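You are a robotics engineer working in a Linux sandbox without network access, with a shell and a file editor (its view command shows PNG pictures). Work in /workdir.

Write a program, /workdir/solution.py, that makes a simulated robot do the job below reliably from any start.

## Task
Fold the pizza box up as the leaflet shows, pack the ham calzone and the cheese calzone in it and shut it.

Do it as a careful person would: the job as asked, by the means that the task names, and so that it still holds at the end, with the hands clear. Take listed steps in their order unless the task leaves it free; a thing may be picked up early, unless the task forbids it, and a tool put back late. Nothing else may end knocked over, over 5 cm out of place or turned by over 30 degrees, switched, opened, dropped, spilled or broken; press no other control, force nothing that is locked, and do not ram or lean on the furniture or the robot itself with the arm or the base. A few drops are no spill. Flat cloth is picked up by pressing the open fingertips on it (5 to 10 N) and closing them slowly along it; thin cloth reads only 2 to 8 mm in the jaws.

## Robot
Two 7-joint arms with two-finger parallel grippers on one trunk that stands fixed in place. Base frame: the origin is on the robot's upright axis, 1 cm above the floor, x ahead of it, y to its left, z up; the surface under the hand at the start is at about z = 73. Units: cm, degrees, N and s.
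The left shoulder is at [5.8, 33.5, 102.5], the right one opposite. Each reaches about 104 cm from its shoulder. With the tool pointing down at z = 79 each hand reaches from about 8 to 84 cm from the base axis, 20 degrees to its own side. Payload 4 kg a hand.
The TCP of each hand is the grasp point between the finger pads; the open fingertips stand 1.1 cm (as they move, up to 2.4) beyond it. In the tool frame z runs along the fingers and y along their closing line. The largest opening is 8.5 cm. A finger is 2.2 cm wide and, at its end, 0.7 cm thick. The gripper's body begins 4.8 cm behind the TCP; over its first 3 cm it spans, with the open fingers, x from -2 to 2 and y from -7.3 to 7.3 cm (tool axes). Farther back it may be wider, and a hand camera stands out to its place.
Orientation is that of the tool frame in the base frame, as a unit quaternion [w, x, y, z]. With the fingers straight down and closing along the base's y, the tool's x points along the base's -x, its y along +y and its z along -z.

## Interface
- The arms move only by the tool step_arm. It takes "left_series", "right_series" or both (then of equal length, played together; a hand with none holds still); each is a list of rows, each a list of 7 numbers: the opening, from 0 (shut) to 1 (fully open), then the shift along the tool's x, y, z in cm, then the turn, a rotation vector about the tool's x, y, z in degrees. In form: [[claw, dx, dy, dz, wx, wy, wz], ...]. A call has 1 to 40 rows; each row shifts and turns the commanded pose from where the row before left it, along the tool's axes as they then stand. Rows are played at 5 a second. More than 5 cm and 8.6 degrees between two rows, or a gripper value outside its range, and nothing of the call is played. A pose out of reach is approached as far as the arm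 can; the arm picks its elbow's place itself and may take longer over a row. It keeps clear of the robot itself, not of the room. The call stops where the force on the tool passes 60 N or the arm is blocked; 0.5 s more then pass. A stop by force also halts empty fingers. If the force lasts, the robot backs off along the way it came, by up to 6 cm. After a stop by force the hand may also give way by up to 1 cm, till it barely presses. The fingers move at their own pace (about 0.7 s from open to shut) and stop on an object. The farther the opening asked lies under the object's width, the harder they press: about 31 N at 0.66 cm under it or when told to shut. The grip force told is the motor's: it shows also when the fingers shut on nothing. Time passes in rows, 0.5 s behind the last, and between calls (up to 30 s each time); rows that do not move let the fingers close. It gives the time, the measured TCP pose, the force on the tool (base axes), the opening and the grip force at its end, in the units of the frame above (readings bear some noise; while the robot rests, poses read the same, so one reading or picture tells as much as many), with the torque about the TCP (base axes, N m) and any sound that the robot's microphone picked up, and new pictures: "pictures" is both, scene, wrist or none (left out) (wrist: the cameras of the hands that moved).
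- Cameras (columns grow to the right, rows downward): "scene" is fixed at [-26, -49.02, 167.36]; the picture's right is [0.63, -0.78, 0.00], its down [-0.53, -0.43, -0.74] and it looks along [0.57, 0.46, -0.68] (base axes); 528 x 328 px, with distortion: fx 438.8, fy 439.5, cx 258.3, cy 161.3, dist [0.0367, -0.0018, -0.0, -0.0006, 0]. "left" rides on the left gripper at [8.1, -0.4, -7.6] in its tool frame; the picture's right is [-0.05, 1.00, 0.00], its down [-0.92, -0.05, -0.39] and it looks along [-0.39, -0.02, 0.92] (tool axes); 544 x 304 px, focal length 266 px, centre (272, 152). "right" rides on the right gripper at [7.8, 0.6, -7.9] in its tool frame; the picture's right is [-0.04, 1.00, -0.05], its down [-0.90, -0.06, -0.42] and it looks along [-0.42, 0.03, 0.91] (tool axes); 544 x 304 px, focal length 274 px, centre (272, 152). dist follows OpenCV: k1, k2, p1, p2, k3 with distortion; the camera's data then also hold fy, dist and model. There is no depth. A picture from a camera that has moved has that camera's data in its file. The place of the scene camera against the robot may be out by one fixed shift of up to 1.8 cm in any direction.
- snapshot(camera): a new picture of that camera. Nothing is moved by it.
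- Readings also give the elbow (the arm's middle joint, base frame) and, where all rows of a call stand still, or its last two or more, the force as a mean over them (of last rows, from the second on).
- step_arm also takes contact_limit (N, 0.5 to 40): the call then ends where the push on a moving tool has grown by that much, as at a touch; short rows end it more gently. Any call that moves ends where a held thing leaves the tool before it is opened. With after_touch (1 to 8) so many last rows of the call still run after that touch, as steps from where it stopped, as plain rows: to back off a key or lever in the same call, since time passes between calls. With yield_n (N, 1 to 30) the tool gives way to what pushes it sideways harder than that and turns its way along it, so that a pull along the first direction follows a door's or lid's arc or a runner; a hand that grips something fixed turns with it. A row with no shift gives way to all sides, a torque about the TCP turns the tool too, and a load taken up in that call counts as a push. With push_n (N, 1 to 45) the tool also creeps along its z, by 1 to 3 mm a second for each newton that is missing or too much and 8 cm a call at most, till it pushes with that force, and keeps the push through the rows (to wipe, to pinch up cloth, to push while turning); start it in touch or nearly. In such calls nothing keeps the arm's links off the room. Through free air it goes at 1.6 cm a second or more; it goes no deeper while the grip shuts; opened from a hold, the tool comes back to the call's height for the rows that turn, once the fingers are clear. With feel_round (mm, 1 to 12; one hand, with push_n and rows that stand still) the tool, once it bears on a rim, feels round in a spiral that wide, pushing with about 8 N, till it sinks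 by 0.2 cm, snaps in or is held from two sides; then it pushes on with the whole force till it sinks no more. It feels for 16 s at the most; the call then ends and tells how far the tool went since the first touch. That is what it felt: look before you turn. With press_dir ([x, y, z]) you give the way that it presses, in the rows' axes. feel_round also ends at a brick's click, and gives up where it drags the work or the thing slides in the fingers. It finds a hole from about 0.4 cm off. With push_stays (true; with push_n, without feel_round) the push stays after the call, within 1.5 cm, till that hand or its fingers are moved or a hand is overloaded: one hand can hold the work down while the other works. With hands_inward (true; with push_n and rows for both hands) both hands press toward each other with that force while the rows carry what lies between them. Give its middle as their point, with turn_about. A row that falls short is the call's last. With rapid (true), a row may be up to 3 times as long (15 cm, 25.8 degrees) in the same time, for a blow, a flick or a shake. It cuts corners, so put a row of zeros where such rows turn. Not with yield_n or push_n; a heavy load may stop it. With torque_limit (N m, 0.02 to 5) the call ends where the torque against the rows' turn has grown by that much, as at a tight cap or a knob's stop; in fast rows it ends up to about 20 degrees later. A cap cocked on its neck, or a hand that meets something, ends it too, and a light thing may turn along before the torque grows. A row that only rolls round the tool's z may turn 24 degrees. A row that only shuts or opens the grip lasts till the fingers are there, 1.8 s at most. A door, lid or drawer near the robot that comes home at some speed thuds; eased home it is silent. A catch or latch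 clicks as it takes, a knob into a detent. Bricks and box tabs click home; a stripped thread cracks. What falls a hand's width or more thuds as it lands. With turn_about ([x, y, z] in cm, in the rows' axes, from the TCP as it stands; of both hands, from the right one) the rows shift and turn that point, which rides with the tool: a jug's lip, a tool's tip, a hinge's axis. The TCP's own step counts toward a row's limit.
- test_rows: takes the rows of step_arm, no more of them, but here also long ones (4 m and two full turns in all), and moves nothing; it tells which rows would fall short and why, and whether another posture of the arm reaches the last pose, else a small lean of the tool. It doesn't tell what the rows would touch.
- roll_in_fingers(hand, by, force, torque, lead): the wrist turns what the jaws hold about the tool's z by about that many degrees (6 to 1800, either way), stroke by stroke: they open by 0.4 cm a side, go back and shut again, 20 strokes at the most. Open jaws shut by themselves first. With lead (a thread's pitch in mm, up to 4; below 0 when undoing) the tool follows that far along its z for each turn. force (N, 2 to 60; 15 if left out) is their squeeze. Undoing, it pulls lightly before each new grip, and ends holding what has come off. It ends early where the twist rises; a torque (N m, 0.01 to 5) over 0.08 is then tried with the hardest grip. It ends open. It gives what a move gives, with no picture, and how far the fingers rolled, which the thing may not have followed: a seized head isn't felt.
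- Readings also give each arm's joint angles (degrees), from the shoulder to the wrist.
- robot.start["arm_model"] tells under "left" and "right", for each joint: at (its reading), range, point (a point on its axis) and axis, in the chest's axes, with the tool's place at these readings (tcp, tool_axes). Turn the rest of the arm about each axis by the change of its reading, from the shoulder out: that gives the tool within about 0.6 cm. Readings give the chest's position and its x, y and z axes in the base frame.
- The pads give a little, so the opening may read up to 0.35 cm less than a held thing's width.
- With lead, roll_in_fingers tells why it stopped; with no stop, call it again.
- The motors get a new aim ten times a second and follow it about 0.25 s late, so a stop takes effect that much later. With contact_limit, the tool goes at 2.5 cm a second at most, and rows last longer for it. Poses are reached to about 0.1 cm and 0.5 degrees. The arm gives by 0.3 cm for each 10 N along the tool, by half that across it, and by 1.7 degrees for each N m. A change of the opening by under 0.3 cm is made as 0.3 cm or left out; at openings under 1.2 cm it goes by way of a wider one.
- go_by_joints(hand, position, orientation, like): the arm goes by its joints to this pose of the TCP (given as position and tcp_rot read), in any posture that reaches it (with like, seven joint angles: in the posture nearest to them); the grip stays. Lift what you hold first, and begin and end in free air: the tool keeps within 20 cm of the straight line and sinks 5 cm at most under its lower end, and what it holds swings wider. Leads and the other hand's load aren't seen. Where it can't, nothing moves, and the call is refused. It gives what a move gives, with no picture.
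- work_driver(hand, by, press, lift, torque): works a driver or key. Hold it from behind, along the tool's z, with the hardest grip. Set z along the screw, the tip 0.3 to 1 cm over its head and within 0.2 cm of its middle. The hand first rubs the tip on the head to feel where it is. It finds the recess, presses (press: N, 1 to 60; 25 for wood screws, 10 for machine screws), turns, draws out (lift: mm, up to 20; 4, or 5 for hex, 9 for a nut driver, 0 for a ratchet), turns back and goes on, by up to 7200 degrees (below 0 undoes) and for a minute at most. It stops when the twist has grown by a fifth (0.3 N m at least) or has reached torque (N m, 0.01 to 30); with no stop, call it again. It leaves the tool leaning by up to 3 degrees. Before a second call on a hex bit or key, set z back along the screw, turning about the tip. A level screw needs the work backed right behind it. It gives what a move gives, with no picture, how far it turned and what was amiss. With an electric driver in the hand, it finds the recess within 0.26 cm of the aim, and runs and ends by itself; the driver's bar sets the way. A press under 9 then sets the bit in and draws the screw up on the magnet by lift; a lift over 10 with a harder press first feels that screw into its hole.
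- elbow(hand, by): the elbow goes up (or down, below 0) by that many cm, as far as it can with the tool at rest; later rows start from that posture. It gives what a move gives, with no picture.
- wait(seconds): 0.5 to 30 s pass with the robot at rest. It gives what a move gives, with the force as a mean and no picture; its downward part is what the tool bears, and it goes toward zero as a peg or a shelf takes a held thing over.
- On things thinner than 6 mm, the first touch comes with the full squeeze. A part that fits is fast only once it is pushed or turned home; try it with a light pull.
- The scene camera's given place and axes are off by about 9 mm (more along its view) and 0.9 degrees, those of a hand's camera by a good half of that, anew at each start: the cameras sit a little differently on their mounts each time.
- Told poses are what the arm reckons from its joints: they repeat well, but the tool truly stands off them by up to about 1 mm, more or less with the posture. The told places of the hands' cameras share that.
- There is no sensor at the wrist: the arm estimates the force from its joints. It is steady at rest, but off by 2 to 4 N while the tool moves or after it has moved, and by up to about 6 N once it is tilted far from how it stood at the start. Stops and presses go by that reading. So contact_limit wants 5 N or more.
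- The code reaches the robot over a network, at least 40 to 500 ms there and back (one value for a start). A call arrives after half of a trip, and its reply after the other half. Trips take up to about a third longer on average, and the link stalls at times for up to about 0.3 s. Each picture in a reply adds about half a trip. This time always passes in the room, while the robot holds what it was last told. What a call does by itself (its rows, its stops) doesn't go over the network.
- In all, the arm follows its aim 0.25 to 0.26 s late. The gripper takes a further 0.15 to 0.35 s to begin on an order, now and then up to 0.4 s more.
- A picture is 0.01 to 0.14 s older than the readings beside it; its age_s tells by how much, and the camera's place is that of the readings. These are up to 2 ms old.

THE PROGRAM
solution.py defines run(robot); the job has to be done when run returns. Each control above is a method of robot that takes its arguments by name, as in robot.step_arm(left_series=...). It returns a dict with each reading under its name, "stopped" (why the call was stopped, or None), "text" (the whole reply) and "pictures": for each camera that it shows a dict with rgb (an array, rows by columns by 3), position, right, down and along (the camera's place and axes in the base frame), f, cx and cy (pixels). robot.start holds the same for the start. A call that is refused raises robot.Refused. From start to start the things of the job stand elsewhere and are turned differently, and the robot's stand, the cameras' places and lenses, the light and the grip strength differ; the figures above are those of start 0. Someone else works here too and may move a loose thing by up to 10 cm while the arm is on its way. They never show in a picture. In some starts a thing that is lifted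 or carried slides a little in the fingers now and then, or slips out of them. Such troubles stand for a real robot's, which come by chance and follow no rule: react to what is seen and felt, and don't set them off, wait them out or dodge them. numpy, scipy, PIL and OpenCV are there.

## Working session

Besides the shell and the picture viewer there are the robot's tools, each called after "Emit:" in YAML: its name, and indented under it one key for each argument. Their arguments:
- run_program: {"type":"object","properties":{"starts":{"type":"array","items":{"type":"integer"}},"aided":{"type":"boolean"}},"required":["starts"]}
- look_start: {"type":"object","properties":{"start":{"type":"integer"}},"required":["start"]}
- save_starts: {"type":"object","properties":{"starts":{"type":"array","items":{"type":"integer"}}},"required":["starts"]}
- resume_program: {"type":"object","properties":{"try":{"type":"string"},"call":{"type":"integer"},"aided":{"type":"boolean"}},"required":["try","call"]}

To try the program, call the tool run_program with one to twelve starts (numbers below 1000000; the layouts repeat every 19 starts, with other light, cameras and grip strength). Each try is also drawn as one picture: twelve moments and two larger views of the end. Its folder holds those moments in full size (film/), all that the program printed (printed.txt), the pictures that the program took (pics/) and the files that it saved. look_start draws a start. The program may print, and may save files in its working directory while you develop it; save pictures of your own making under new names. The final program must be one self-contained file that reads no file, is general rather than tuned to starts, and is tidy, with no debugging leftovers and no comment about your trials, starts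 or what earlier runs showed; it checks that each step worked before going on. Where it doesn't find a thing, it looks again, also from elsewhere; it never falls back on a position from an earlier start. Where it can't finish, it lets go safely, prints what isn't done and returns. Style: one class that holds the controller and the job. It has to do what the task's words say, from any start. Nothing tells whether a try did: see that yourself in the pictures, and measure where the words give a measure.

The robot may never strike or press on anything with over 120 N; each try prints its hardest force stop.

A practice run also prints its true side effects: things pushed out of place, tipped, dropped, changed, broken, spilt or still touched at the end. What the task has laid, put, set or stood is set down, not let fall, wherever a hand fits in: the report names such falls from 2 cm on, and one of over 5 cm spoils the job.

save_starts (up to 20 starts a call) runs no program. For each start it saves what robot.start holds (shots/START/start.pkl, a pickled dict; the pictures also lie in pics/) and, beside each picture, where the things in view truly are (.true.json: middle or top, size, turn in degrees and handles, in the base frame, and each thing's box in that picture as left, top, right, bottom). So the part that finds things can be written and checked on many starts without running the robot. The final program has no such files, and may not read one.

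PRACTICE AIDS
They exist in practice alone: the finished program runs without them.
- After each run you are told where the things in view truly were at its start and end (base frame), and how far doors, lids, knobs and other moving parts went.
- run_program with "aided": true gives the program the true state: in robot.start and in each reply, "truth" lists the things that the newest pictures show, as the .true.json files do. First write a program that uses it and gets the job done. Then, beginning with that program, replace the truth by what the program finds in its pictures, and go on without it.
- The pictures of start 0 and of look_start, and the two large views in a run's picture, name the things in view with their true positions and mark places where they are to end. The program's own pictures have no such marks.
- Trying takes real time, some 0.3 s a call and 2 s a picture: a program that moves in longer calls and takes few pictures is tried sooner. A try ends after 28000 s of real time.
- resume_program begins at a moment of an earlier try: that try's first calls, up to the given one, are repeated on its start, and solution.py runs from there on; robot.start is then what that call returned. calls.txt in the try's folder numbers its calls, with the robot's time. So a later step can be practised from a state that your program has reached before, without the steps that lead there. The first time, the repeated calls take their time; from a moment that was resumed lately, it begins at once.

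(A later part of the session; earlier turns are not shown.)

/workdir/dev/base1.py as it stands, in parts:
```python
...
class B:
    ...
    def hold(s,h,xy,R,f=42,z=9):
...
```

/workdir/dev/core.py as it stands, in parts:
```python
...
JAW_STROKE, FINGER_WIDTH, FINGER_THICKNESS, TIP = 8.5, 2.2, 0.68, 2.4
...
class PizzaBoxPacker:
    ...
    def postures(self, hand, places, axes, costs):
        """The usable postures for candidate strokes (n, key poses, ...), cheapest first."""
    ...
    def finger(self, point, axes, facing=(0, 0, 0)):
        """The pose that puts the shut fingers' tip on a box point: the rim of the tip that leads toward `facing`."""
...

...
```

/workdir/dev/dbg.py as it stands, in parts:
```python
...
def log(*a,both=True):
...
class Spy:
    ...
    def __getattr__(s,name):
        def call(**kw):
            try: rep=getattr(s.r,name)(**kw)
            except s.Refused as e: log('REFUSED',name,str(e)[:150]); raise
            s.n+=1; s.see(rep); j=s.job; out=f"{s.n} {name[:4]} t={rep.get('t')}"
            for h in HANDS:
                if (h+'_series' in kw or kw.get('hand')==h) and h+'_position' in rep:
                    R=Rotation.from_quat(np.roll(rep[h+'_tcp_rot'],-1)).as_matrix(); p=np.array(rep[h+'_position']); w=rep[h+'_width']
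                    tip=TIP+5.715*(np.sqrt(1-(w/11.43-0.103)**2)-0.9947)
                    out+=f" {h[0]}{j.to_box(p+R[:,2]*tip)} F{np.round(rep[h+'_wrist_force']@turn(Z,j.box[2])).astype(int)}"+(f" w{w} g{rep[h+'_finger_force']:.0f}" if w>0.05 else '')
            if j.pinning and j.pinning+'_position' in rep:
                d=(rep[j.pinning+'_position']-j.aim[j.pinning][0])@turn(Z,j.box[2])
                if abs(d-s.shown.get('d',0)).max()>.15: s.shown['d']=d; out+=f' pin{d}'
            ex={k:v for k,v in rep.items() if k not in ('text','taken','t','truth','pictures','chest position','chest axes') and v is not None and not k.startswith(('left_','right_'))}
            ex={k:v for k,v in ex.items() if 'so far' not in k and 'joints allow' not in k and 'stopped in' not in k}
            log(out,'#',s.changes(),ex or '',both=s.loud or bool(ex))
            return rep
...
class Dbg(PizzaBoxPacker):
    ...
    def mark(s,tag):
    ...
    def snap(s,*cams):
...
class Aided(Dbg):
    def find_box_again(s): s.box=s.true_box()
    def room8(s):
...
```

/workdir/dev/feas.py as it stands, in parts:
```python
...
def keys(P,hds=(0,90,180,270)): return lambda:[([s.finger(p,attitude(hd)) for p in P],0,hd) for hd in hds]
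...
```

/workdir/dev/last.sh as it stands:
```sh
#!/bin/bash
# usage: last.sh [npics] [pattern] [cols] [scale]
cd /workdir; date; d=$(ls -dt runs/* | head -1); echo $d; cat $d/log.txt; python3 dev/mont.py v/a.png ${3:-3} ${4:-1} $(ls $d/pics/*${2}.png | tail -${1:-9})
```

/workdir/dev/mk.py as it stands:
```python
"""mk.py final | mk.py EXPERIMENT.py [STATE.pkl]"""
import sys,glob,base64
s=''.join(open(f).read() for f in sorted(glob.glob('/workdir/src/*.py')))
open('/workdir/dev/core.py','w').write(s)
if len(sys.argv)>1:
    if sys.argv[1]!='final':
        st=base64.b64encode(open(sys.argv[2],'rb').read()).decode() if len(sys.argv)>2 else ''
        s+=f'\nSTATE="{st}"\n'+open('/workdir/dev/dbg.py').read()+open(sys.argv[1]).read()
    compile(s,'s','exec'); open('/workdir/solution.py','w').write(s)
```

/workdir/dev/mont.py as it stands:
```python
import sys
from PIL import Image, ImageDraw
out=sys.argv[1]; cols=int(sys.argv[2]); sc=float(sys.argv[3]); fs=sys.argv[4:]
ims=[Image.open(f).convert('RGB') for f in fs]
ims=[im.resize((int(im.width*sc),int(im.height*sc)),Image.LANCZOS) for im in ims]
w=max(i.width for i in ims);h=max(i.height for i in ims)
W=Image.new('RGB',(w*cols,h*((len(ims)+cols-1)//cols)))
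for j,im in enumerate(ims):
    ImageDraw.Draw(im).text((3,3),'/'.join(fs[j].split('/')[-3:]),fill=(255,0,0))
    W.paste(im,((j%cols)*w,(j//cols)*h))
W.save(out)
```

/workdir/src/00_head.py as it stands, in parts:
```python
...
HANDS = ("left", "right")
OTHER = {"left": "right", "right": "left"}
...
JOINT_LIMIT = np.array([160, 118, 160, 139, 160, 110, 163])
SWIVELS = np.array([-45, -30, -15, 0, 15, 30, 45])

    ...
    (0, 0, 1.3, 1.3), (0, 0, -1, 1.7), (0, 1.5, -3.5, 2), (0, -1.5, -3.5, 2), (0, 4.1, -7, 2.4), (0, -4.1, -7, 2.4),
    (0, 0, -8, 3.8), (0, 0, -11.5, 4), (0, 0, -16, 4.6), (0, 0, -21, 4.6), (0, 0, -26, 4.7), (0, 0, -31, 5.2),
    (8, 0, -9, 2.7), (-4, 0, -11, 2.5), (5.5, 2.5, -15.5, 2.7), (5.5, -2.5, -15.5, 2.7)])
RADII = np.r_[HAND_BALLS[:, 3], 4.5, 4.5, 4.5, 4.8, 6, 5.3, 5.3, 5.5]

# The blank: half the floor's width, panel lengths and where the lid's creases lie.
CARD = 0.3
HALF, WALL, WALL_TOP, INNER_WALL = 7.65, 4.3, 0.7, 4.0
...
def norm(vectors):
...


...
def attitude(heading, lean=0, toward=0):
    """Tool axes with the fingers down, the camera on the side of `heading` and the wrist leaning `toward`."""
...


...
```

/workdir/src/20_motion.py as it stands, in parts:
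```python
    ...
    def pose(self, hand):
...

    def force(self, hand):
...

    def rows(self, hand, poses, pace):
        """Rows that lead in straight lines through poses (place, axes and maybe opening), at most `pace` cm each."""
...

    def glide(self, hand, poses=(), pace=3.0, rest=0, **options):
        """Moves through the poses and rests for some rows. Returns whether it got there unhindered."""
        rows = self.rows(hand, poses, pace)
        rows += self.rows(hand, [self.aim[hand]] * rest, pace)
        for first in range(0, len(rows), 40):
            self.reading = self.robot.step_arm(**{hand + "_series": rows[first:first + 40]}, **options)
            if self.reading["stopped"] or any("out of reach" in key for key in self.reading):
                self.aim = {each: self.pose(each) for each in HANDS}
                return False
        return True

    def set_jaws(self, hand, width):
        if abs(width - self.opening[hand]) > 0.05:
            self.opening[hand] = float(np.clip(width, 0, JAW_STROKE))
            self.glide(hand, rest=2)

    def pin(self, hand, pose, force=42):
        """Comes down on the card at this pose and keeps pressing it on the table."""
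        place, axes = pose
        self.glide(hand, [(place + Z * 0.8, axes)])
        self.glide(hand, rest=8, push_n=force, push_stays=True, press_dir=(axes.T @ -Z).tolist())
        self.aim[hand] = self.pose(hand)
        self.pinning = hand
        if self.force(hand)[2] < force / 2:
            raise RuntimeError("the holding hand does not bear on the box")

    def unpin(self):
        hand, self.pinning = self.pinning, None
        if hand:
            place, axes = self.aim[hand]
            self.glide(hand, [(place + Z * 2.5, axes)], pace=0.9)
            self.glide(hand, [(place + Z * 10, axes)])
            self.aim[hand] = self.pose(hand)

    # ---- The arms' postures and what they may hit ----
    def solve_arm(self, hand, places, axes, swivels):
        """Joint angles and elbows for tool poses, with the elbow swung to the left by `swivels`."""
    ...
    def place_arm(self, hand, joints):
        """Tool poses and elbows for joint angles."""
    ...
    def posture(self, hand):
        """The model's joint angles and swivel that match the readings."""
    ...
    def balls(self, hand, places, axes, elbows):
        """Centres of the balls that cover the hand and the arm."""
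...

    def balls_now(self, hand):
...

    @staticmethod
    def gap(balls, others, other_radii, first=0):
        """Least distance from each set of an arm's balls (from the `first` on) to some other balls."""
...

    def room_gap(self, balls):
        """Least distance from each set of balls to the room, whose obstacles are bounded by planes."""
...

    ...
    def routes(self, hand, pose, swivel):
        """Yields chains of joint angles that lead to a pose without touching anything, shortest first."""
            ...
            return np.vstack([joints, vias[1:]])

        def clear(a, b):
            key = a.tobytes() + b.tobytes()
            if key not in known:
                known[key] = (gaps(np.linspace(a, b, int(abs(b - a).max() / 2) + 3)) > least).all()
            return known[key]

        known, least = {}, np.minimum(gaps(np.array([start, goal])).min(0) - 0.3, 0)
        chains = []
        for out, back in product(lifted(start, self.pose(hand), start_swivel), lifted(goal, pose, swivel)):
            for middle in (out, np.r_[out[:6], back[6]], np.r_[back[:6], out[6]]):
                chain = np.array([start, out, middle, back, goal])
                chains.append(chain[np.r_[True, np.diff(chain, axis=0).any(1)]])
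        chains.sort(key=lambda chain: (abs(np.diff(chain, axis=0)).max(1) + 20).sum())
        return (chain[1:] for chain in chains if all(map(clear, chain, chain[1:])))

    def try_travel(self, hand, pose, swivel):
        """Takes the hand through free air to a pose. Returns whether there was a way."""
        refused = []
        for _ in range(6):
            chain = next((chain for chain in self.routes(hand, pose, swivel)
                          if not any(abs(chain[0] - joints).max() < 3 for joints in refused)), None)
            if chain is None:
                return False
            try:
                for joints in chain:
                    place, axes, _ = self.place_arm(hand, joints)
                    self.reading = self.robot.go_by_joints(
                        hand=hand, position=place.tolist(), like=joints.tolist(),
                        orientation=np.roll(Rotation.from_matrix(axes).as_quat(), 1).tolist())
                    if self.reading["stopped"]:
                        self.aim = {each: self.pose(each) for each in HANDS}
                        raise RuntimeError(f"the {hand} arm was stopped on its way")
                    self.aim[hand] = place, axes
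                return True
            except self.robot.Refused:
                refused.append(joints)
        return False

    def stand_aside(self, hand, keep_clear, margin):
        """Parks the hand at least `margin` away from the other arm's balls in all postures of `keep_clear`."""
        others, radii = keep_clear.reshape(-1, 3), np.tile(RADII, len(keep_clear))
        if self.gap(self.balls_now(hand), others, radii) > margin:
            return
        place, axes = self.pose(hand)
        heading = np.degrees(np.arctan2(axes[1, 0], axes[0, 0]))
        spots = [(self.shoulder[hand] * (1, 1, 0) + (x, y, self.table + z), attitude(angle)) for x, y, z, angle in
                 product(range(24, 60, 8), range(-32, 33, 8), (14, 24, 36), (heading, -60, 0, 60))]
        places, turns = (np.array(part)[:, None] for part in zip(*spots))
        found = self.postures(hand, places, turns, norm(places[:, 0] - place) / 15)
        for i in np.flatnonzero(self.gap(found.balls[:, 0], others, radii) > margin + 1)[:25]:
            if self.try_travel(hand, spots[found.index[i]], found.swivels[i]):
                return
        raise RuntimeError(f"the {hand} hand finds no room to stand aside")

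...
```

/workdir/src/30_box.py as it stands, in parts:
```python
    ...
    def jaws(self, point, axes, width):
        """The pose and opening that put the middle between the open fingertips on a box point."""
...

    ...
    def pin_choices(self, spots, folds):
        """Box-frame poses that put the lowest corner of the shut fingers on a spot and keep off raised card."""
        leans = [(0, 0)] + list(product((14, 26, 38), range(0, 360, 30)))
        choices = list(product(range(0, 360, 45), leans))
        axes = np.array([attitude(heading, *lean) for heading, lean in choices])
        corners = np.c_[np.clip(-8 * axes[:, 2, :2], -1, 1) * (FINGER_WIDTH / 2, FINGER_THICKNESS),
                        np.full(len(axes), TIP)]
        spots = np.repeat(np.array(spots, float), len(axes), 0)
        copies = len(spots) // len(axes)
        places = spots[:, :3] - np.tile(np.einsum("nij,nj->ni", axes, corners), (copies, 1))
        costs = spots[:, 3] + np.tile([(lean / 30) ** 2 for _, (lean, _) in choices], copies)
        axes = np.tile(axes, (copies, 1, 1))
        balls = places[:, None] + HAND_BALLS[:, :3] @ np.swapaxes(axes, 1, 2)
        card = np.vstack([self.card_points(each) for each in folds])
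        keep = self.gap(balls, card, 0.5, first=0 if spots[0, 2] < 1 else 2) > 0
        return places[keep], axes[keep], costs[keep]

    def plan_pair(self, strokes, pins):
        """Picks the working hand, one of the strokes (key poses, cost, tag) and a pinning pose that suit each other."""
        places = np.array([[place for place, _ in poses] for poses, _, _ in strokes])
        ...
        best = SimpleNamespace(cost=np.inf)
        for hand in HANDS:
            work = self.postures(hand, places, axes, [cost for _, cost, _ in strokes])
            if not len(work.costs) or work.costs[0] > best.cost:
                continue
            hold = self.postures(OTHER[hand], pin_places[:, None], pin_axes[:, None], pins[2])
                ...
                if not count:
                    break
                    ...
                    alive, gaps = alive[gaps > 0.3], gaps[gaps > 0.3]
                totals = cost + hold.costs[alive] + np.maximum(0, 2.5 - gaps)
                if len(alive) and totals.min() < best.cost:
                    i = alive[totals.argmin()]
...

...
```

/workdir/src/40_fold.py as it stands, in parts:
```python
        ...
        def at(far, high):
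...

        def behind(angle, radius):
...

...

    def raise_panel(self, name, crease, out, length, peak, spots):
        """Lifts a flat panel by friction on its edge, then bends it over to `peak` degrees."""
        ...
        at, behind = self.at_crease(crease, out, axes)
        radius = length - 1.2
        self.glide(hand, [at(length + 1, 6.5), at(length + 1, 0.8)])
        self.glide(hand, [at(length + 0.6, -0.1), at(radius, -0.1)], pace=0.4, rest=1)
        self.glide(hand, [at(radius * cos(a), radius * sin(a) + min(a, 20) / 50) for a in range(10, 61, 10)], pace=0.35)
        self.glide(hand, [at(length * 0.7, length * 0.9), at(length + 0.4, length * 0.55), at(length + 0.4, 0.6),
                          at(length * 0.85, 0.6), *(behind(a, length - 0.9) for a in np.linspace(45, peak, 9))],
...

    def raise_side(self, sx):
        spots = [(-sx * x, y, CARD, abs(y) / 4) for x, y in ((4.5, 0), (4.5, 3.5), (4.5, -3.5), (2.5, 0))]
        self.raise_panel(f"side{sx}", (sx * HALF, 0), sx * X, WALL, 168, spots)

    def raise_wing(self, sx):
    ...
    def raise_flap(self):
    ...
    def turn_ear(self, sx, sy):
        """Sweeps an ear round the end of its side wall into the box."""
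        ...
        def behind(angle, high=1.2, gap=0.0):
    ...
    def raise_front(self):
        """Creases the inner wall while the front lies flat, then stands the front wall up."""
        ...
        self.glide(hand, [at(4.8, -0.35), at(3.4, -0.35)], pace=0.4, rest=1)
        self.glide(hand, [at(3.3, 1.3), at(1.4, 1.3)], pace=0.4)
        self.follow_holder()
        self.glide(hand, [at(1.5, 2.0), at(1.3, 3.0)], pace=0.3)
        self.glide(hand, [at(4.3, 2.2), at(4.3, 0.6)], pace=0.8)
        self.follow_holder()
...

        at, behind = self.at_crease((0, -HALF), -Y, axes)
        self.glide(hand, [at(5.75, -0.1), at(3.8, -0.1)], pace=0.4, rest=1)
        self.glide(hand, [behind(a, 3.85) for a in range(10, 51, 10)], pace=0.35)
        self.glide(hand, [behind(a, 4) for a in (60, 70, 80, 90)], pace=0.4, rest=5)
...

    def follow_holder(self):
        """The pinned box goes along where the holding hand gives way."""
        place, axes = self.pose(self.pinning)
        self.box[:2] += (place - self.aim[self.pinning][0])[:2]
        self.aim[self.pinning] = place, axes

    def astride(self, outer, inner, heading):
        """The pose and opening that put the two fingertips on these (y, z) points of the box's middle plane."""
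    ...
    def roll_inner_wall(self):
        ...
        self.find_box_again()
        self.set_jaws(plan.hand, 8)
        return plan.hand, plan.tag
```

```bash
cd /workdir && python3 - <<'E'
p='src/20_motion.py'; s=open(p).read()
a=s.index('    def pin('); b=s.index('    def unpin(')
s=s[:a]+'''    def pin(self, hand, pose, force=44):
        """Comes down on the card at this pose and keeps pressing it straight on the table."""
        place, axes = pose
        press = dict(push_n=force, push_stays=True, press_dir=(axes.T @ -Z).tolist())
        self.glide(hand, [(place + Z * 0.8, axes)])
        self.glide(hand, rest=6, **press)
        for _ in range(3):
            sideways = self.force(hand) * (1, 1, 0)
            if norm(sideways) > 4 or self.force(hand)[2] < 0.9 * force:
                self.glide(hand, [(self.aim[hand][0] + sideways / ARM_STIFFNESS, axes)], pace=0.4, rest=2, **press)
        self.aim[hand] = self.pose(hand)
        self.pinning = hand
        if self.force(hand)[2] < force / 2:
            raise RuntimeError("the holding hand does not bear on the box")

'''+s[b:]
a=s.index('    def try_travel('); b=s.index('    def stand_aside(')
s=s[:a]+'''    def try_travel(self, hand, pose, swivel):
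        """Takes the hand through free air to a pose. Returns whether there was a way."""
        chain = next(self.routes(hand, pose, swivel), None)
        return chain is not None and all(self.swing(hand, joints) for joints in chain)

    def swing(self, hand, joints):
        """Goes straight to these joint angles, or else leads the tool along the same way by rows."""
        places, turns, _ = self.place_arm(hand, np.linspace(self.posture(hand)[0], joints, 9)[1:])
        try:
            self.reading = self.robot.go_by_joints(
                hand=hand, position=places[-1].tolist(), like=joints.tolist(),
                orientation=np.roll(Rotation.from_matrix(turns[-1]).as_quat(), 1).tolist())
        except self.robot.Refused:
            return self.glide(hand, list(zip(places, turns)))
        self.aim[hand] = places[-1], turns[-1]
        if self.reading["stopped"]:
            self.aim = {each: self.pose(each) for each in HANDS}
            raise RuntimeError(f"the {hand} arm was stopped on its way")
        return True

'''+s[b:]
open(p,'w').write(s)
p='src/00_head.py'; s=open(p).read()
s=s.replace("SWIVELS =","ARM_STIFFNESS = 15\nSWIVELS =")
open(p,'w').write(s)
p='src/30_box.py'; s=open(p).read()
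s=s.replace("""                totals = cost + hold.costs[alive] + np.maximum(0, 2.5 - gaps)
""","""                arms = self.gap(hold.balls[alive, 0], balls[-1, WRIST_BALL:], RADII[WRIST_BALL:], first=WRIST_BALL)
                totals = cost + hold.costs[alive] + np.maximum(0, 2.5 - gaps) + np.maximum(0, 2 - arms / 4)
""").replace("keep = self.gap(balls, card, 0.5,","keep = self.gap(balls, card, 0.9,")
open(p,'w').write(s)
p='src/00_head.py'; s=open(p).read()
s=s.replace("\n# The blank:","WRIST_BALL = 11\n\n# The blank:")
open(p,'w').write(s)
p='src/40_fold.py'; s=open(p).read()
s=s.replace("WALL, 168,","WALL, 161,")
s=s.replace('''        radius = length - 1.2
        self.glide(hand, [at(length + 1, 6.5), at(length + 1, 0.8)])
        self.glide(hand, [at(length + 0.6, -0.1), at(radius, -0.1)], pace=0.4, rest=1)
''','''        self.glide(hand, [at(length + 1, 6.5), at(length + 1, 0.8)])
        self.glide(hand, [at(length + 0.6, -0.05)], pace=0.4)
        radius = self.bear_on_edge(hand, at, length - 1.1, -0.05)
''')
s=s.replace('''    def raise_panel(''','''    def bear_on_edge(self, hand, at, far, high, force=20):
        """Pushes an edge toward its crease until it bears with this force. Returns the distance aimed at."""
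        out = at(1, 0)[0] - at(0, 0)[0]
        for _ in range(4):
            self.glide(hand, [at(far, high)], pace=0.4, rest=1)
            far += self.follow_holder() @ -out
            missing = force - self.force(hand) @ out
            if missing < 3:
                return far
            far -= min(missing / ARM_STIFFNESS, 0.7)
        raise RuntimeError("the finger finds no hold on the card's edge")

    def raise_panel(''')
s=s.replace('''        self.glide(hand, [at(3.3, 1.3), at(1.4, 1.3)], pace=0.4)
        self.follow_holder()
        self.glide(hand, [at(1.5, 2.0), at(1.3, 3.0)], pace=0.3)
''','''        self.glide(hand, [at(3.3, 1.3)], pace=0.4)
        far = self.bear_on_edge(hand, at, 2.1, 1.3, force=23)
        self.glide(hand, [at(far - 0.5, 2.0), at(far - 0.7, 3.0)], pace=0.3)
''')
s=s.replace('''        self.glide(hand, [at(5.75, -0.1), at(3.8, -0.1)], pace=0.4, rest=1)
        self.glide(hand, [behind(a, 3.85) for a''','''        self.glide(hand, [at(5.75, -0.05)], pace=0.4)
        radius = self.bear_on_edge(hand, at, 4.0, -0.05, force=16)
        self.glide(hand, [behind(a, radius) for a''')
s=s.replace('''        self.box[:2] += (place - self.aim[self.pinning][0])[:2]
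        self.aim[self.pinning] = place, axes
''','''        shift = (place - self.aim[self.pinning][0]) * (1, 1, 0)
        self.box, self.aim[self.pinning] = self.box + shift, (place, axes)
        return shift
''')
s=s.replace('''        self.set_jaws(plan.hand, 8)
        return plan.hand, plan.tag
''','''        hand, heading = plan.hand, plan.tag
        self.set_jaws(hand, 8)
        self.glide(hand, [self.astride(*keys[1], heading)], pace=2)
        for tips in (((-8.6, 3.6), (-2.5, 6.8)), ((-8.6, 3.6), (-5.2, 5.6)), ((-8.6, 3.6), (-5.2, 4.6)),
                     ((-8.5, 3.3), (-5.4, 3.3)), ((-8.3, 2.4), (-6.0, 2.4)), ((-8.0, 1.9), (-6.7, 1.9))):
            any(self.glide(hand, [self.astride(*tips, heading)], pace=0.4) for _ in range(3))
        self.set_jaws(hand, 0)
        return hand, heading
''')
open(p,'w').write(s)
p='dev/dbg.py'; s=open(p).read()
s=s.replace("""            try: rep=getattr(s.r,name)(**kw)
            except s.Refused as e: log('REFUSED',name,str(e)[:150]); raise
""","""            g=''
            if name=='go_by_joints':
                j=s.job; h=kw['hand']; B=j.balls(h,*j.place_arm(h,np.linspace(j.posture(h)[0],kw['like'],12))); O=j.balls_now(OTHER[h])
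                g='gaps '+' '.join(f'{v[0]:.1f}/{v.min():.1f}/{v[-1]:.1f}' for v in (j.gap(B,O[k:],RADII[k:],k) for k in (0,16)))
            try: rep=getattr(s.r,name)(**kw)
            except s.Refused as e: log('REFUSED',name,g or str(e)[:150]); raise
""").replace("log(out,'#',","log(out,g,'#',")
open(p,'w').write(s)
E
sed -i 's/(0, 0, -26, 4.7), (0, 0, -31, 5.2),$/(8, 0, -9, 2.7), (-4, 0, -11, 2.5),/; s/^    (8, 0, -9, 2.7), (-4, 0, -11, 2.5), (5.5, 2.5, -15.5, 2.7), (5.5, -2.5, -15.5, 2.7)\])/    (5.5, 2.5, -15.5, 2.7), (5.5, -2.5, -15.5, 2.7), (0, 0, -26, 4.7), (0, 0, -31, 5.2)])/; s/WRIST_BALL = 11/WRIST_BALL = 14/' src/00_head.py; sed -i 's/for k in (0,16)/for k in (0,14)/' dev/dbg.py; sed -n 28,38p src/00_head.py
cat > /tmp/e.py <<'E'
def main(robot):
    s=Aided(robot); s.room8()
    for sx in(-1,1): s.raise_side(sx); s.mark('side')
    for sx,sy in ((1,-1),(1,1),(-1,1),(-1,-1)): s.turn_ear(sx,sy)
    s.mark('ear'); s.snap('scene','left','right')
    s.raise_front(); s.snap(); s.mark('front')
    s.h,s.hd=h,hd=s.roll_inner_wall(); s.snap(h); s.mark('pinch'); s.robot.loud=True
    for f in (25,35,45): s.glide(h,rest=5,push_n=f,pictures='wrist')
    s.aim[h]=s.pose(h); s.mark('pressed')
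    s.set_jaws(h,4); s.glide(h,[s.jaws((0,-7.3,9),attitude(hd),4)],pictures='both'); s.aim[h]=s.pose(h); s.mark('roll'); s.robot.loud=False
    s.folds.update(front=90,top=90,inner=90)
    if s.robot.T['front wall']['now']<80: return
    for sx in(-1,1): s.raise_wing(sx); s.snap(); s.mark('wing')
    s.raise_flap(); s.snap(); s.mark('flap')
E
python3 dev/mk.py /tmp/e.py
```

```text
# The gripper: its stroke, the end face of the shut fingers and balls (x, y, z, radius) that cover it.
JAW_STROKE, FINGER_WIDTH, FINGER_THICKNESS, TIP = 8.5, 2.2, 0.68, 2.4
HAND_BALLS = np.array([
    (0, 0, 1.3, 1.3), (0, 0, -1, 1.7), (0, 1.5, -3.5, 2), (0, -1.5, -3.5, 2), (0, 4.1, -7, 2.4), (0, -4.1, -7, 2.4),
    (0, 0, -8, 3.8), (0, 0, -11.5, 4), (0, 0, -16, 4.6), (0, 0, -21, 4.6), (8, 0, -9, 2.7), (-4, 0, -11, 2.5),
    (5.5, 2.5, -15.5, 2.7), (5.5, -2.5, -15.5, 2.7), (0, 0, -26, 4.7), (0, 0, -31, 5.2)])
RADII = np.r_[HAND_BALLS[:, 3], 4.5, 4.5, 4.5, 4.8, 6, 5.3, 5.3, 5.5]
WRIST_BALL = 14

# The blank: half the floor's width, panel lengths and where the lid's creases lie.
```

Emit:
run_program:
  starts: [8]
  aided: true

```text
start 8: the program ran to its end; ended at 268 s after 119 calls; force stops 0; side effects: pizza box is still touched; picture: runs/035_start8/film.png
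truly, at the start (base frame, cm): pizza box middle [40.5, 12.3, 74.8], turned -89.0 degrees; ham calzone middle [53.9, -9.2, 77.0], turned 110.0 degrees; pizza box inside top [40.7, 12.3, 75.0], turned -89.0 degrees; cheese calzone middle [43.9, -10.2, 77.0], turned -165.0 degrees; baking board middle [49.1, -10.7, 75.2], turned -89.0 degrees; pizza box left back ear middle [50.2, 22.2, 74.8], turned to 0.0 degrees (shut 90.0, open 0.0); pizza box back wall middle [50.4, 12.4, 74.8], turned to -0.0 degrees (shut 90.0, open 0.0); pizza box left lid wing middle [59.8, 21.4, 74.8], turned to 0.0 degrees (shut 90.0, open 0.0); pizza box left side middle [40.4, 22.1, 74.8], turned to 0.0 degrees (shut 90.0, open 0.0); pizza box lid middle [59.7, 12.6, 74.8], turned to -0.0 degrees (shut 90.0, open 0.0); pizza box right back ear middle [50.4, 2.7, 74.8], turned to 0.0 degrees (shut 90.0, open 0.0); pizza box right lid wing middle [60.1, 3.7, 74.8], turned to 0.0 degrees (shut 90.0, open 0.0); pizza box lid flap middle [68.5, 12.7, 74.8], turned to 0.0 degrees (shut 90.0, open 0.0); pizza box right side middle [40.7, 2.5, 74.8], turned to 0.0 degrees (shut 90.0, open 0.0); pizza box left front ear middle [30.4, 22.0, 74.8], turned to -0.0 degrees (shut 90.0, open 0.0); pizza box front wall middle [30.7, 12.2, 74.8], turned to -0.0 degrees (shut 90.0, open 0.0)
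truly, at the end (base frame, cm): pizza box middle [39.3, 12.1, 74.8], turned -89.0 degrees; ham calzone middle [53.9, -9.2, 77.0], turned 110.0 degrees; pizza box inside top [39.5, 12.1, 75.0], turned -89.0 degrees; cheese calzone middle [43.9, -10.2, 77.0], turned -165.0 degrees; pizza box inner wall middle [30.9, 11.9, 79.5], turned to 86.5 degrees (shut 90.0, open 0.0); pizza box wall top middle [28.9, 11.9, 78.6], turned to 24.2 degrees (shut 90.0, open 0.0); pizza box left back ear middle [46.9, 17.6, 77.2], turned to 82.2 degrees (shut 90.0, open 0.0); pizza box back wall middle [49.1, 12.2, 74.8], turned to 0.2 degrees (shut 90.0, open 0.0); pizza box right back ear middle [47.1, 6.7, 77.2], turned to 81.8 degrees (shut 90.0, open 0.0); pizza box front wall middle [30.3, 11.9, 76.5], turned to 52.1 degrees (shut 90.0, open 0.0); pizza box right front ear middle [31.7, 6.7, 77.3], turned to 82.4 degrees (shut 90.0, open 0.0); pizza box left front ear middle [31.6, 17.1, 77.2], turned to 83.0 degrees (shut 90.0, open 0.0); pizza box left side middle [39.2, 19.9, 77.0], turned to 84.6 degrees (shut 90.0, open 0.0); pizza box right side middle [39.4, 4.2, 77.0], turned to 83.8 degrees (shut 90.0, open 0.0); pizza box lid middle [58.4, 12.3, 74.8], turned to -0.2 degrees (shut 90.0, open 0.0); pizza box left lid wing middle [58.6, 21.1, 74.8], turned to 0.0 degrees (shut 90.0, open 0.0)
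truly, parts that move: pizza box left back ear turns from 90 (shut) to 0 (open) degrees: 0 at the start, -54.7 to 152.3 on the way, 82.2 at the end; pizza box back wall turns from 90 (shut) to 0 (open) degrees: -0 at the start, -0 to 0.2 on the way, 0.2 at the end; pizza box left lid wing turns from 90 (shut) to 0 (open) degrees: 0 at the start, 0 to 0 on the way, 0 at the end; pizza box left side turns from 90 (shut) to 0 (open) degrees: 0 at the start, 0 to 153.6 on the way, 84.6 at the end; pizza box lid turns from 90 (shut) to 0 (open) degrees: -0 at the start, -0.2 to -0 on the way, -0.2 at the end; pizza box right back ear turns from 90 (shut) to 0 (open) degrees: 0 at the start, -45.8 to 151.3 on the way, 81.8 at the end; pizza box right lid wing turns from 90 (shut) to 0 (open) degrees: 0 at the start, 0 to 0 on the way, 0 at the end; pizza box lid flap turns from 90 (shut) to 0 (open) degrees: 0 at the start, 0 to 0 on the way, 0 at the end
```

```bash
cd /workdir && dev/last.sh 6 "" 3 0.8
```

```text
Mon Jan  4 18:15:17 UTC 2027
runs/035_start8
== side call 14 t=47.0 box[ 40.6  12.3 -89.3] LS=84 LFE=-25 LBE=-25
== side call 28 t=85.5 box[ 40.4  11.8 -89.6] LS=83 RS=83 LFE=-25 RFE=-21 LBE=-25 RBE=-21
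== ear call 72 t=183.3 box[ 39.8  11.6 -88.9] LS=80 RS=79 LFE=82 RFE=82 LBE=82 RBE=82
== front call 97 t=230.7 box[ 39.7  11.8 -88.9] LS=80 RS=79 LFE=82 RFE=82 LBE=82 RBE=82 FW=45 WT=11 IW=86
== pinch call 114 t=259.6 box[ 39.3  12.  -89.3] LS=88 RS=88 LFE=90 RFE=90 LBE=82 RBE=82 FW=91 WT=37 IW=128
115 step t=261.3 r[-0.  -7.3  2.1] F[ 5 -1 23] w0.96 g21  # WT=54 IW=123 
116 step t=262.9 r[-0.2 -7.4  1.4] F[ 4 -2 29] w0.92 g21  # WT=60 IW=120 
117 step t=264.6 r[-0.4 -7.3  0.2] F[ 7 -3 42] w0.92 g21  #  
== pressed call 117 t=264.6 box[ 39.3  12.  -89.3] LS=89 RS=89 LFE=90 RFE=90 LBE=82 RBE=82 FW=91 WT=60 IW=119
118 step t=266.8 r[-0.4 -7.4  0.5] F[0 2 1] w4.04 g0  # FW=88 WT=41 IW=114 
119 step t=268.0 r[ 0.4 -7.4  6.6] F[-1  0 -2] w4.04 g0  # LS=85 RS=84 LFE=83 RFE=82 FW=52 WT=24 IW=87 
== roll call 119 t=268.0 box[ 39.3  12.  -89.3] LS=85 RS=84 LFE=83 RFE=82 LBE=82 RBE=82 FW=52 WT=24 IW=87
```

```bash
cd /workdir
grep -c . runs/035_start8/all.txt; sed -n '78,104p' runs/035_start8/all.txt | cut -c1-170 | grep -v go_b
cat > /tmp/e.py <<'E'
def main(robot):
    s=Aided(robot); s.room8(); h=s.h; o=OTHER[h]; s.robot.loud=True
    s.aim[o]=s.pose(o); s.unpin(); s.snap(); s.find_box_again()
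    C=[(sx,hd,lean) for sx in(-1,1) for hd in (0,90,180,270) for lean in (20,30,40)]
    P=[s.finger((sx*6,-7.15,5),attitude(hd,lean,90-90*sx),sx*X) for sx,hd,lean in C]
    f=s.postures(o,np.array([[p] for p,_ in P]),np.array([[p] for _,p in P]),[(c[2]/30)**2 for c in C])
    g=s.gap(f.balls[:,0],s.balls_now(h),RADII); i=np.flatnonzero(g>1)[0]; log(C[f.index[i]],g[i]); p,R=P[f.index[i]]
    log(s.try_travel(o,(p+Z*2,R),f.swivels[i]))
    press=dict(push_stays=True,press_dir=(R.T@-Z).tolist())
    s.glide(o,[(p+Z*.6,R)])
    for F in (20,32,45): s.glide(o,rest=6,push_n=F,**press); s.snap(h)
    s.aim[o]=s.pose(o); s.pinning=o
    s.set_jaws(h,1.6); s.set_jaws(h,0); s.snap(h)
    s.set_jaws(h,4); s.unpin(); s.glide(h,[s.jaws((0,-7.3,9),attitude(s.hd),4)],pictures='both'); s.aim[h]=s.pose(h); s.mark('roll'); s.robot.loud=False
    s.folds.update(front=90,top=90,inner=90)
    if s.robot.T['front wall']['now']<80: return
    for sx in(-1,1): s.raise_wing(sx); s.snap(); s.mark('wing')
    s.raise_flap(); s.snap(); s.mark('flap')
E
python3 dev/mk.py /tmp/e.py runs/035_start8/state114.pkl
```

```text
126
75 snap t=None  #  
76 step t=185.1 l[-0.2  2.6  0.8] F[1 1 0]  # piz[ 39.5  11.8  74.8 -89.    0. ] 
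77 step t=186.3 l[-0.   2.7  8.4] F[-1  1  1]  #  
79 step t=189.8 l[0.3 2.4 1.6] F[ 1 -1  2]  #  
80 step t=191.6 l[0.3 2.3 0.6] F[-5 -7 44]  #  
81 step t=193.0 l[0.3 2.3 0.5] F[ 0 -1 45]  #  
83 step t=197.8 r[  0.1 -18.8   0.5] F[-3  2  0]  #  
84 step t=199.9 r[  0.1 -17.9  -0.4] F[ 0 -9  0]  #  
85 step t=201.5 r[  0.  -17.7   1.2] F[-2 -8  0]  # FW=5 WT=5 IW=4 
86 step t=203.1 r[  0.1 -17.5   1.4] F[  1 -21   5]  # FW=-0 WT=11 IW=11 
87 step t=205.1 r[ -0.1 -15.4   3.1] F[-2 -3  0]  # FW=4 IW=52 
88 step t=207.0 r[  0.  -18.1   0.6] F[-1  0 -1]  # FW=1 WT=1 IW=24 
89 step t=213.8 r[ -0.  -10.6   0.6] F[ 3 -3  9]  # WT=26 IW=154 
90 step t=217.4 r[  0.  -15.2   0.8] F[0 2 1]  # WT=11 IW=86 
91 step t=218.6 r[  0.  -14.5  -0. ] F[-1  2 -1]  #  
92 step t=220.4 r[  0.  -13.8   0.1] F[  1 -13   2]  # IW=93 
93 step t=221.3 r[ -0.  -13.8   0.1] F[  1 -16   4]  # IW=99 
94 step t=224.1 r[ -0.1 -11.7   3.3] F[-2 -5  2]  # FW=53 WT=13 IW=86 piz[ 39.7  11.8  74.8 -89.    0. ] 
95 step t=227.3 r[ 0.  -8.9  4.2] F[-1 -2 -1]  # LFE=89 RFE=89 FW=89 WT=11 
96 step t=230.7 r[ -0.  -14.1   9.2] F[-1  0 -1]  # LFE=82 RFE=82 FW=45 
97 snap t=None  #  
== front call 97 t=230.7 box[ 39.7  11.8 -88.9] LS=80 RS=79 LFE=82 RFE=82 LBE=82 RBE=82 FW=45 WT=11 IW=86
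98 step t=232.1 l[0.2 2.  1. ] F[2 0 1]  # piz[ 39.3  12.   74.8 -89.    0. ] 
99 step t=233.2 l[0.2 2.1 8.5] F[1 1 1]  #  
```

Emit:
resume_program:
  try: "035_start8"
  call: 114
  aided: true

```text
start 8: the program ran to its end; ended at 328 s after 43 calls; force stops 1, the hardest at 60 N; side effects: cz board was pushed out of place; pizza box front is still touched; pizza box inner is still touched; picture: runs/036_start8/film.png
truly, at the start (base frame, cm): pizza box middle [40.5, 12.3, 74.8], turned -89.0 degrees; ham calzone middle [53.9, -9.2, 77.0], turned 110.0 degrees; pizza box inside top [40.7, 12.3, 75.0], turned -89.0 degrees; cheese calzone middle [43.9, -10.2, 77.0], turned -165.0 degrees; baking board middle [49.1, -10.7, 75.2], turned -89.0 degrees; pizza box left back ear middle [50.2, 22.2, 74.8], turned to 0.0 degrees (shut 90.0, open 0.0); pizza box back wall middle [50.4, 12.4, 74.8], turned to -0.0 degrees (shut 90.0, open 0.0); pizza box left lid wing middle [59.8, 21.4, 74.8], turned to 0.0 degrees (shut 90.0, open 0.0); pizza box left side middle [40.4, 22.1, 74.8], turned to 0.0 degrees (shut 90.0, open 0.0); pizza box lid middle [59.7, 12.6, 74.8], turned to -0.0 degrees (shut 90.0, open 0.0); pizza box right back ear middle [50.4, 2.7, 74.8], turned to 0.0 degrees (shut 90.0, open 0.0); pizza box right lid wing middle [60.1, 3.7, 74.8], turned to 0.0 degrees (shut 90.0, open 0.0); pizza box lid flap middle [68.5, 12.7, 74.8], turned to 0.0 degrees (shut 90.0, open 0.0); pizza box right side middle [40.7, 2.5, 74.8], turned to 0.0 degrees (shut 90.0, open 0.0); pizza box left front ear middle [30.4, 22.0, 74.8], turned to -0.0 degrees (shut 90.0, open 0.0); pizza box front wall middle [30.7, 12.2, 74.8], turned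 to -0.0 degrees (shut 90.0, open 0.0)
truly, at the end (base frame, cm): pizza box middle [56.3, 10.0, 74.8], turned 132.0 degrees; ham calzone middle [30.4, -8.0, 76.7], turned 110.0 degrees; pizza box inside top [56.2, 9.9, 75.0], turned 132.0 degrees; cheese calzone middle [27.5, -15.7, 77.0], turned -116.0 degrees; pizza box wall top middle [61.7, 14.9, 79.2], turned to 80.2 degrees (shut 90.0, open 0.0); pizza box inner wall middle [61.5, 14.7, 77.1], turned to 100.4 degrees (shut 90.0, open 0.0); pizza box front wall middle [62.0, 15.1, 77.0], turned to 90.6 degrees (shut 90.0, open 0.0); pizza box left front ear middle [65.0, 11.2, 77.0], turned to 90.0 degrees (shut 90.0, open 0.0); pizza box right side middle [51.1, 15.7, 77.0], turned to 89.0 degrees (shut 90.0, open 0.0); pizza box left side middle [61.4, 4.3, 77.0], turned to 89.1 degrees (shut 90.0, open 0.0); pizza box right back ear middle [47.0, 8.8, 77.0], turned to 81.3 degrees (shut 90.0, open 0.0); pizza box left back ear middle [54.1, 1.0, 77.0], turned to 81.6 degrees (shut 90.0, open 0.0); pizza box back wall middle [49.0, 3.5, 75.2], turned to 10.5 degrees (shut 90.0, open 0.0); pizza box lid middle [42.2, -2.7, 76.9], turned to -0.4 degrees (shut 90.0, open 0.0); pizza box right lid wing middle [36.1, 3.7, 76.9], turned to 0.0 degrees (shut 90.0, open 0.0); pizza box left lid wing middle [47.9, -9.4, 76.9], turned to 0.3 degrees (shut 90.0, open 0.0)
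truly, parts that move: pizza box left back ear turns from 90 (shut) to 0 (open) degrees: 0 at the start, -54.7 to 152.3 on the way, 81.6 at the end; pizza box back wall turns from 90 (shut) to 0 (open) degrees: -0 at the start, -0.8 to 35.4 on the way, 10.5 at the end; pizza box left lid wing turns from 90 (shut) to 0 (open) degrees: 0 at the start, 0 to 0.3 on the way, 0.3 at the end; pizza box left side turns from 90 (shut) to 0 (open) degrees: 0 at the start, 0 to 153.6 on the way, 89.1 at the end; pizza box lid turns from 90 (shut) to 0 (open) degrees: -0 at the start, -2.8 to 0.3 on the way, -0.4 at the end; pizza box right back ear turns from 90 (shut) to 0 (open) degrees: 0 at the start, -45.8 to 151.3 on the way, 81.3 at the end; pizza box right lid wing turns from 90 (shut) to 0 (open) degrees: 0 at the start, 0 to 0.1 on the way, 0 at the end; pizza box lid flap turns from 90 (shut) to 0 (open) degrees: 0 at the start, 0 to 0 on the way, 0 at the end
```

```bash
cd /workdir && dev/last.sh 9 "" 3 0.8
```

```text
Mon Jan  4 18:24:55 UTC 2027
runs/036_start8
115 step t=260.9 l[0.1 2.2 1.1] F[1 1 0]  # LS=88 RS=88 LFE=90 RFE=90 LBE=82 RBE=82 FW=91 WT=44 IW=126 piz[ 39.3  12.   75.  -89.    1. ] ham[ 53.9  -9.2  77.  110.    0. ] che[  43.9  -10.2   77.  -165.     0. ] 
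116 step t=262.1 l[0.2 2.3 8.7] F[0 1 0]  # WT=49 
117 snap t=None  # WT=51 IW=124 
(1, 0, 40) 1.7922945069646614
False
118 step t=268.7 l[ 4.7 -6.5  6.5] F[0 1 0]  # WT=58 IW=121 {'left hand out of reach, approached as far as the arm can': 'row 17 (row 17: the arm would meet the other arm; short by 0.7 cm and 8.0 degrees)'}
119 step t=270.5 l[ 4.7 -6.4  4.9] F[-2 -1 20]  # piz[ 39.3  12.   74.8 -89.    0. ] 
120 snap t=None  #  
121 step t=272.7 l[ 4.7 -6.4  4.9] F[-5 -2 34]  # WT=60 IW=119 
122 snap t=None  #  
123 step t=274.6 l[ 4.7 -6.3  4.7] F[-6 -3 43]  # WT=80 IW=100 {'heard': 'click, click'}
124 snap t=None  #  
125 step t=275.9 r[ 0.  -7.4  1.9] F[ 0  1 -2] w1.56 g0  # WT=93 IW=88 
126 step t=277.2 r[ 0.  -7.4  1.9] F[ 0  2 -2] w0.96 g30 pin[ 0.   0.  -0.2]  # WT=94 IW=86 
127 snap t=None  #  
128 step t=278.9 r[ 0.  -7.4  2. ] F[-1  1 -1] w4.04 g0  #  
129 step t=280.1 l[ 4.6 -6.5  5. ] F[ 0  0 -1]  # WT=93 
130 step t=281.3 l[ 4.8 -6.7 12.1] F[  6  -1 -14]  #  
131 step t=284.1 r[-0.1 -8.3  3.1] F[ 0  0 -2] w4.04 g0  #  {'stopped': 'stopped in row 2 (right hand): the arm was blocked (hand on the other arm); the commanded pose is now the measured one', 'the left upper arm leant on something, up to 110 N': ''}
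== roll call 131 t=284.1 box[ 39.3  12.  -89.3] LS=90 RS=90 LFE=90 RFE=90? LBE=82 RBE=82 FW=89 WT=93 IW=86
132 step t=285.9 r[-0.2 -7.6  2.9] F[ 0  1 -1] w0.96 g29  # IW=89 piz[ 39.   12.1  74.8 -88.    0. ] {'the left upper arm leant on something, up to 19 N': ''}
REFUSED go_by_joints gaps -1.8/-6.8/-6.8 -1.8/-6.8/-6.8
133 step t=288.7 l[  2.6 -13.7   9.9] F[15  2  2]  # piz[ 38.8  12.7  75.  -88.    1. ] {'left hand out of reach, approached as far as the arm can': 'row 6 (row 6: the arm would meet the other arm; short by 0.6 cm and 8.0 degrees)', 'the left upper arm leant on something, up to 10 N': ''}
REFUSED go_by_joints gaps -0.7/-5.8/-5.8 0.3/-5.8/-5.8
134 step t=289.5 l[  2.6 -13.7   9.9] F[15  2  2]  #  {'left hand out of reach, approached as far as the arm can': 'row 1 (row 1: the arm would meet the other arm; short by 1.5 cm and 2.0 degrees)'}
REFUSED go_by_joints gaps -0.6/-5.8/-5.8 0.3/-5.8/-5.8
135 step t=290.4 l[  2.6 -13.7   9.9] F[16  1  2]  #  {'left hand out of reach, approached as far as the arm can': 'row 1 (row 1: the arm would meet the other arm; short by 0.7 cm and 4.0 degrees)'}
REFUSED go_by_joints gaps -0.9/-2.8/-2.8 -0.9/-2.8/-2.8
137 step t=295.9 l[11.  -9.4 12.8] F[0 1 1]  #  {'left hand out of reach, approached as far as the arm can': 'row 7 (row 7: the arm would meet the other arm; short by 0.6 cm and 0.0 degrees)'}
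REFUSED go_by_joints gaps -1.9/-2.8/-2.8 -1.9/-2.8/-2.8
141 step t=309.4 r[-2.1 19.9  7.5] F[-5  6  6] w2.84 g30  # LBE=82 RBE=82 BW=19 piz[ 59.7   8.1  77.4 175.   19. ] {'stopped': 'stopped in row 3 (right hand): the force on the tool passed its limit at 60 N (the readings are from after the stop); the commanded pose is now the measured one'}
144 step t=314.6 r[-4.  21.1  2.8] F[0 2 4] w1.56 g30  # BW=11 LID=-0 piz[ 55.7  10.4  74.8 132.    0. ] ham[ 30.4  -8.   76.7 110.    9. ] che[  27.5  -15.7   77.  -116.     0. ] {'stopped': 'stopped in row 3 (right hand): the arm was blocked; the commanded pose is now the measured one'}
147 step t=323.7 l[ 2.9 -5.2  7.3] F[ 15 -41  -3] pin[-0.7  0.1 -0.2]  # piz[ 56.3  10.   74.8 132.    0. ] {'left hand out of reach, approached as far as the arm can': 'row 6 (row 6: the arm would meet the other arm; short by 0.5 cm and 2.0 degrees)'}
148 step t=324.5 l[ 2.9 -5.1  7.3] F[ 16 -41  -2] pin[-0.  0.  0.]  #  {'left hand out of reach, approached as far as the arm can': 'row 1 (row 1: the arm would meet the other arm; short by 0.4 cm and 1.0 degrees)'}
149 step t=325.3 l[ 2.9 -5.1  7.3] F[ 16 -41  -2]  #  {'left hand out of reach, approached as far as the arm can': 'row 1 (row 1: the arm would meet the other arm; short by 0.4 cm and 1.0 degrees)'}
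150 step t=326.1 l[ 2.9 -5.1  7.3] F[ 15 -41  -2]  #  {'left hand out of reach, approached as far as the arm can': 'row 1 (row 1: the arm would meet the other arm; short by 0.4 cm and 1.0 degrees)'}
151 step t=326.8 l[ 2.9 -5.1  7.3] F[ 16 -41  -2]  #  {'left hand out of reach, approached as far as the arm can': 'row 1 (row 1: the arm would meet the other arm; short by 0.3 cm and 1.0 degrees)'}
152 step t=327.6 l[ 2.9 -5.1  7.3] F[ 16 -41  -2]  #  {'left hand out of reach, approached as far as the arm can': 'row 1 (row 1: the arm would meet the other arm; short by 0.4 cm and 1.0 degrees)'}
.py", line 649, in run
    try: main(robot)
         ~~~~^^^^^^^
  File "solution.py", line 667, in main
    for sx in(-1,1): s.raise_wing(sx); s.snap(); s.mark('wing')
                     ~~~~~~~~~~~~^^^^
  File "solution.py", line 507, in raise_wing
    self.raise_panel(f"wing{sx}", (sx * LID_HALF, 20), sx * X, WING, 165, spots)
    ~~~~~~~~~~~~~~~~^^^^^^^^^^^^^^^^^^^^^^^^^^^^^^^^^^^^^^^^^^^^^^^^^^^^^^^^^^^^
  File "solution.py", line 493, in raise_panel
    radius = self.bear_on_edge(hand, at, length - 1.1, -0.05)
  File "solution.py", line 483, in bear_on_edge
    raise RuntimeError("the finger finds no hold on the card's edge")
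RuntimeError: the finger finds no hold on the card's edge
```

```bash
cd /workdir
python3 - <<'E'
p='src/20_motion.py'; s=open(p).read()
a=s.index('    def glide('); b=s.index('    def set_jaws(')
s=s[:a]+'''    def glide(self, hand, poses=(), pace=3.0, rest=0, **options):
        """Moves through the poses and rests for some rows. Returns False where a touch or a slip ended the move."""
        if len(poses):
            balls = self.balls_along(hand, [self.pose(hand), *poses])
            for gaps in self.gap(balls, self.balls_now(OTHER[hand]), RADII), self.room_gap(balls):
                if gaps.min() < min(gaps[0] - 0.3, -0.7):
                    raise RuntimeError(f"the {hand} arm has no room for its move")
        rows = self.rows(hand, poses, pace)
        rows += self.rows(hand, [self.aim[hand]] * rest, pace)
        for first in range(0, len(rows), 40):
            self.reading = self.robot.step_arm(**{hand + "_series": rows[first:first + 40]}, **options)
            stop = self.reading["stopped"] or next((key for key in self.reading if "out of reach" in key), None)
            if stop:
                self.aim = {each: self.pose(each) for each in HANDS}
                if "as much as was asked" in stop or "left the tool" in stop:
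                    return False
                raise RuntimeError(stop)
        return True

'''+s[b:]
s=s.replace('''            place, axes = self.aim[hand]
            self.glide(hand, [(place + Z * 2.5, axes)], pace=0.9)
            self.glide(hand, [(place + Z * 10, axes)])
            self.aim[hand] = self.pose(hand)
''','''            place, axes = self.aim[hand] = self.pose(hand)
            self.glide(hand, [(place + Z * 0.5, axes)])
            while self.force(hand)[2] > 6 and self.pose(hand)[0][2] < place[2] + 1:
                self.aim[hand] = self.pose(hand)
                self.glide(hand, [(self.aim[hand][0] + Z * 1.2, axes)], pace=0.7)
            self.aim[hand] = self.pose(hand)

    def rise(self, hand, height=8):
        """Lifts the fingertips straight up to this height over the table, once the other arm has made way."""
        place, axes = self.pose(hand)
        missing = self.table + height - (place + TIP * axes[:, 2])[2]
        if missing > 1.2:
            way = [(place + Z * part, axes) for part in np.linspace(0, missing, 3)]
            self.stand_aside(OTHER[hand], self.balls_along(hand, way[1:]), 0)
            self.glide(hand, way[-1:])
''')
s=s.replace('''    @staticmethod
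    def gap(''','''    def balls_along(self, hand, poses):
        places, axes = np.array([pose[0] for pose in poses]), np.array([pose[1] for pose in poses])
        return self.balls(hand, places, axes, self.solve_arm(hand, places, axes, self.posture(hand)[1])[1])

    @staticmethod
    def gap(''')
s=s.replace('''        known, least = {}, np.minimum(gaps(np.array([start, goal])).min(0) - 0.3, 0)
''','''        known, (at_start, at_goal) = {}, gaps(np.array([start, goal]))
        least = np.minimum(np.minimum(at_start, np.maximum(at_goal, -1.2)) - 0.3, 0)
''')
s=s.replace('''        return chain is not None and all(self.swing(hand, joints) for joints in chain)
''','''        for joints in () if chain is None else chain:
            self.swing(hand, joints)
        return chain is not None
''').replace('''            return self.glide(hand, list(zip(places, turns)))
''','''            self.glide(hand, list(zip(places, turns)))
''').replace('''was stopped on its way")
        return True
''','''was stopped on its way")
''')
s=s.replace('''        for i in np.flatnonzero(self.gap(found.balls[:, 0], others, radii) > margin + 1)[:25]:
''','''        free = np.minimum(self.gap(found.balls[:, 0], others, radii) - margin,
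                          self.gap(found.balls[:, 0], self.balls_now(OTHER[hand]), RADII)) > 2
        for i in np.flatnonzero(free)[:25]:
''')
open(p,'w').write(s)
p='src/30_box.py'; s=open(p).read()
s=s.replace('''        for hand in HANDS:
            self.set_jaws(hand, 0)
''','''        for hand in HANDS:
            self.rise(hand)
            self.set_jaws(hand, 0)
''')
open(p,'w').write(s)
E
cat > /tmp/e.py <<'E'
def main(robot):
    s=Aided(robot); s.room8(); h=s.h; o=OTHER[h]; p,R=s.aim[o]
    s.aim={k:s.pose(k) for k in HANDS}; s.opening[h]=4; s.robot.n=128; s.unpin()
    s.reading=s.robot.step_arm(**{o+'_series':s.rows(o,[(s.aim[o][0]+Z,s.aim[o][1]),(p+Z*8,R)],3)})
    s.rise(h); s.snap('scene',h,o); s.find_box_again(); s.folds.update(front=90,top=90,inner=90); s.mark('locked')
    for sx in(-1,1): s.raise_wing(sx); s.snap(); s.mark('wing')
    s.raise_flap(); s.snap('scene',h,o); s.mark('flap')
E
python3 dev/mk.py /tmp/e.py runs/035_start8/state114.pkl
```

```text
(no output)
```

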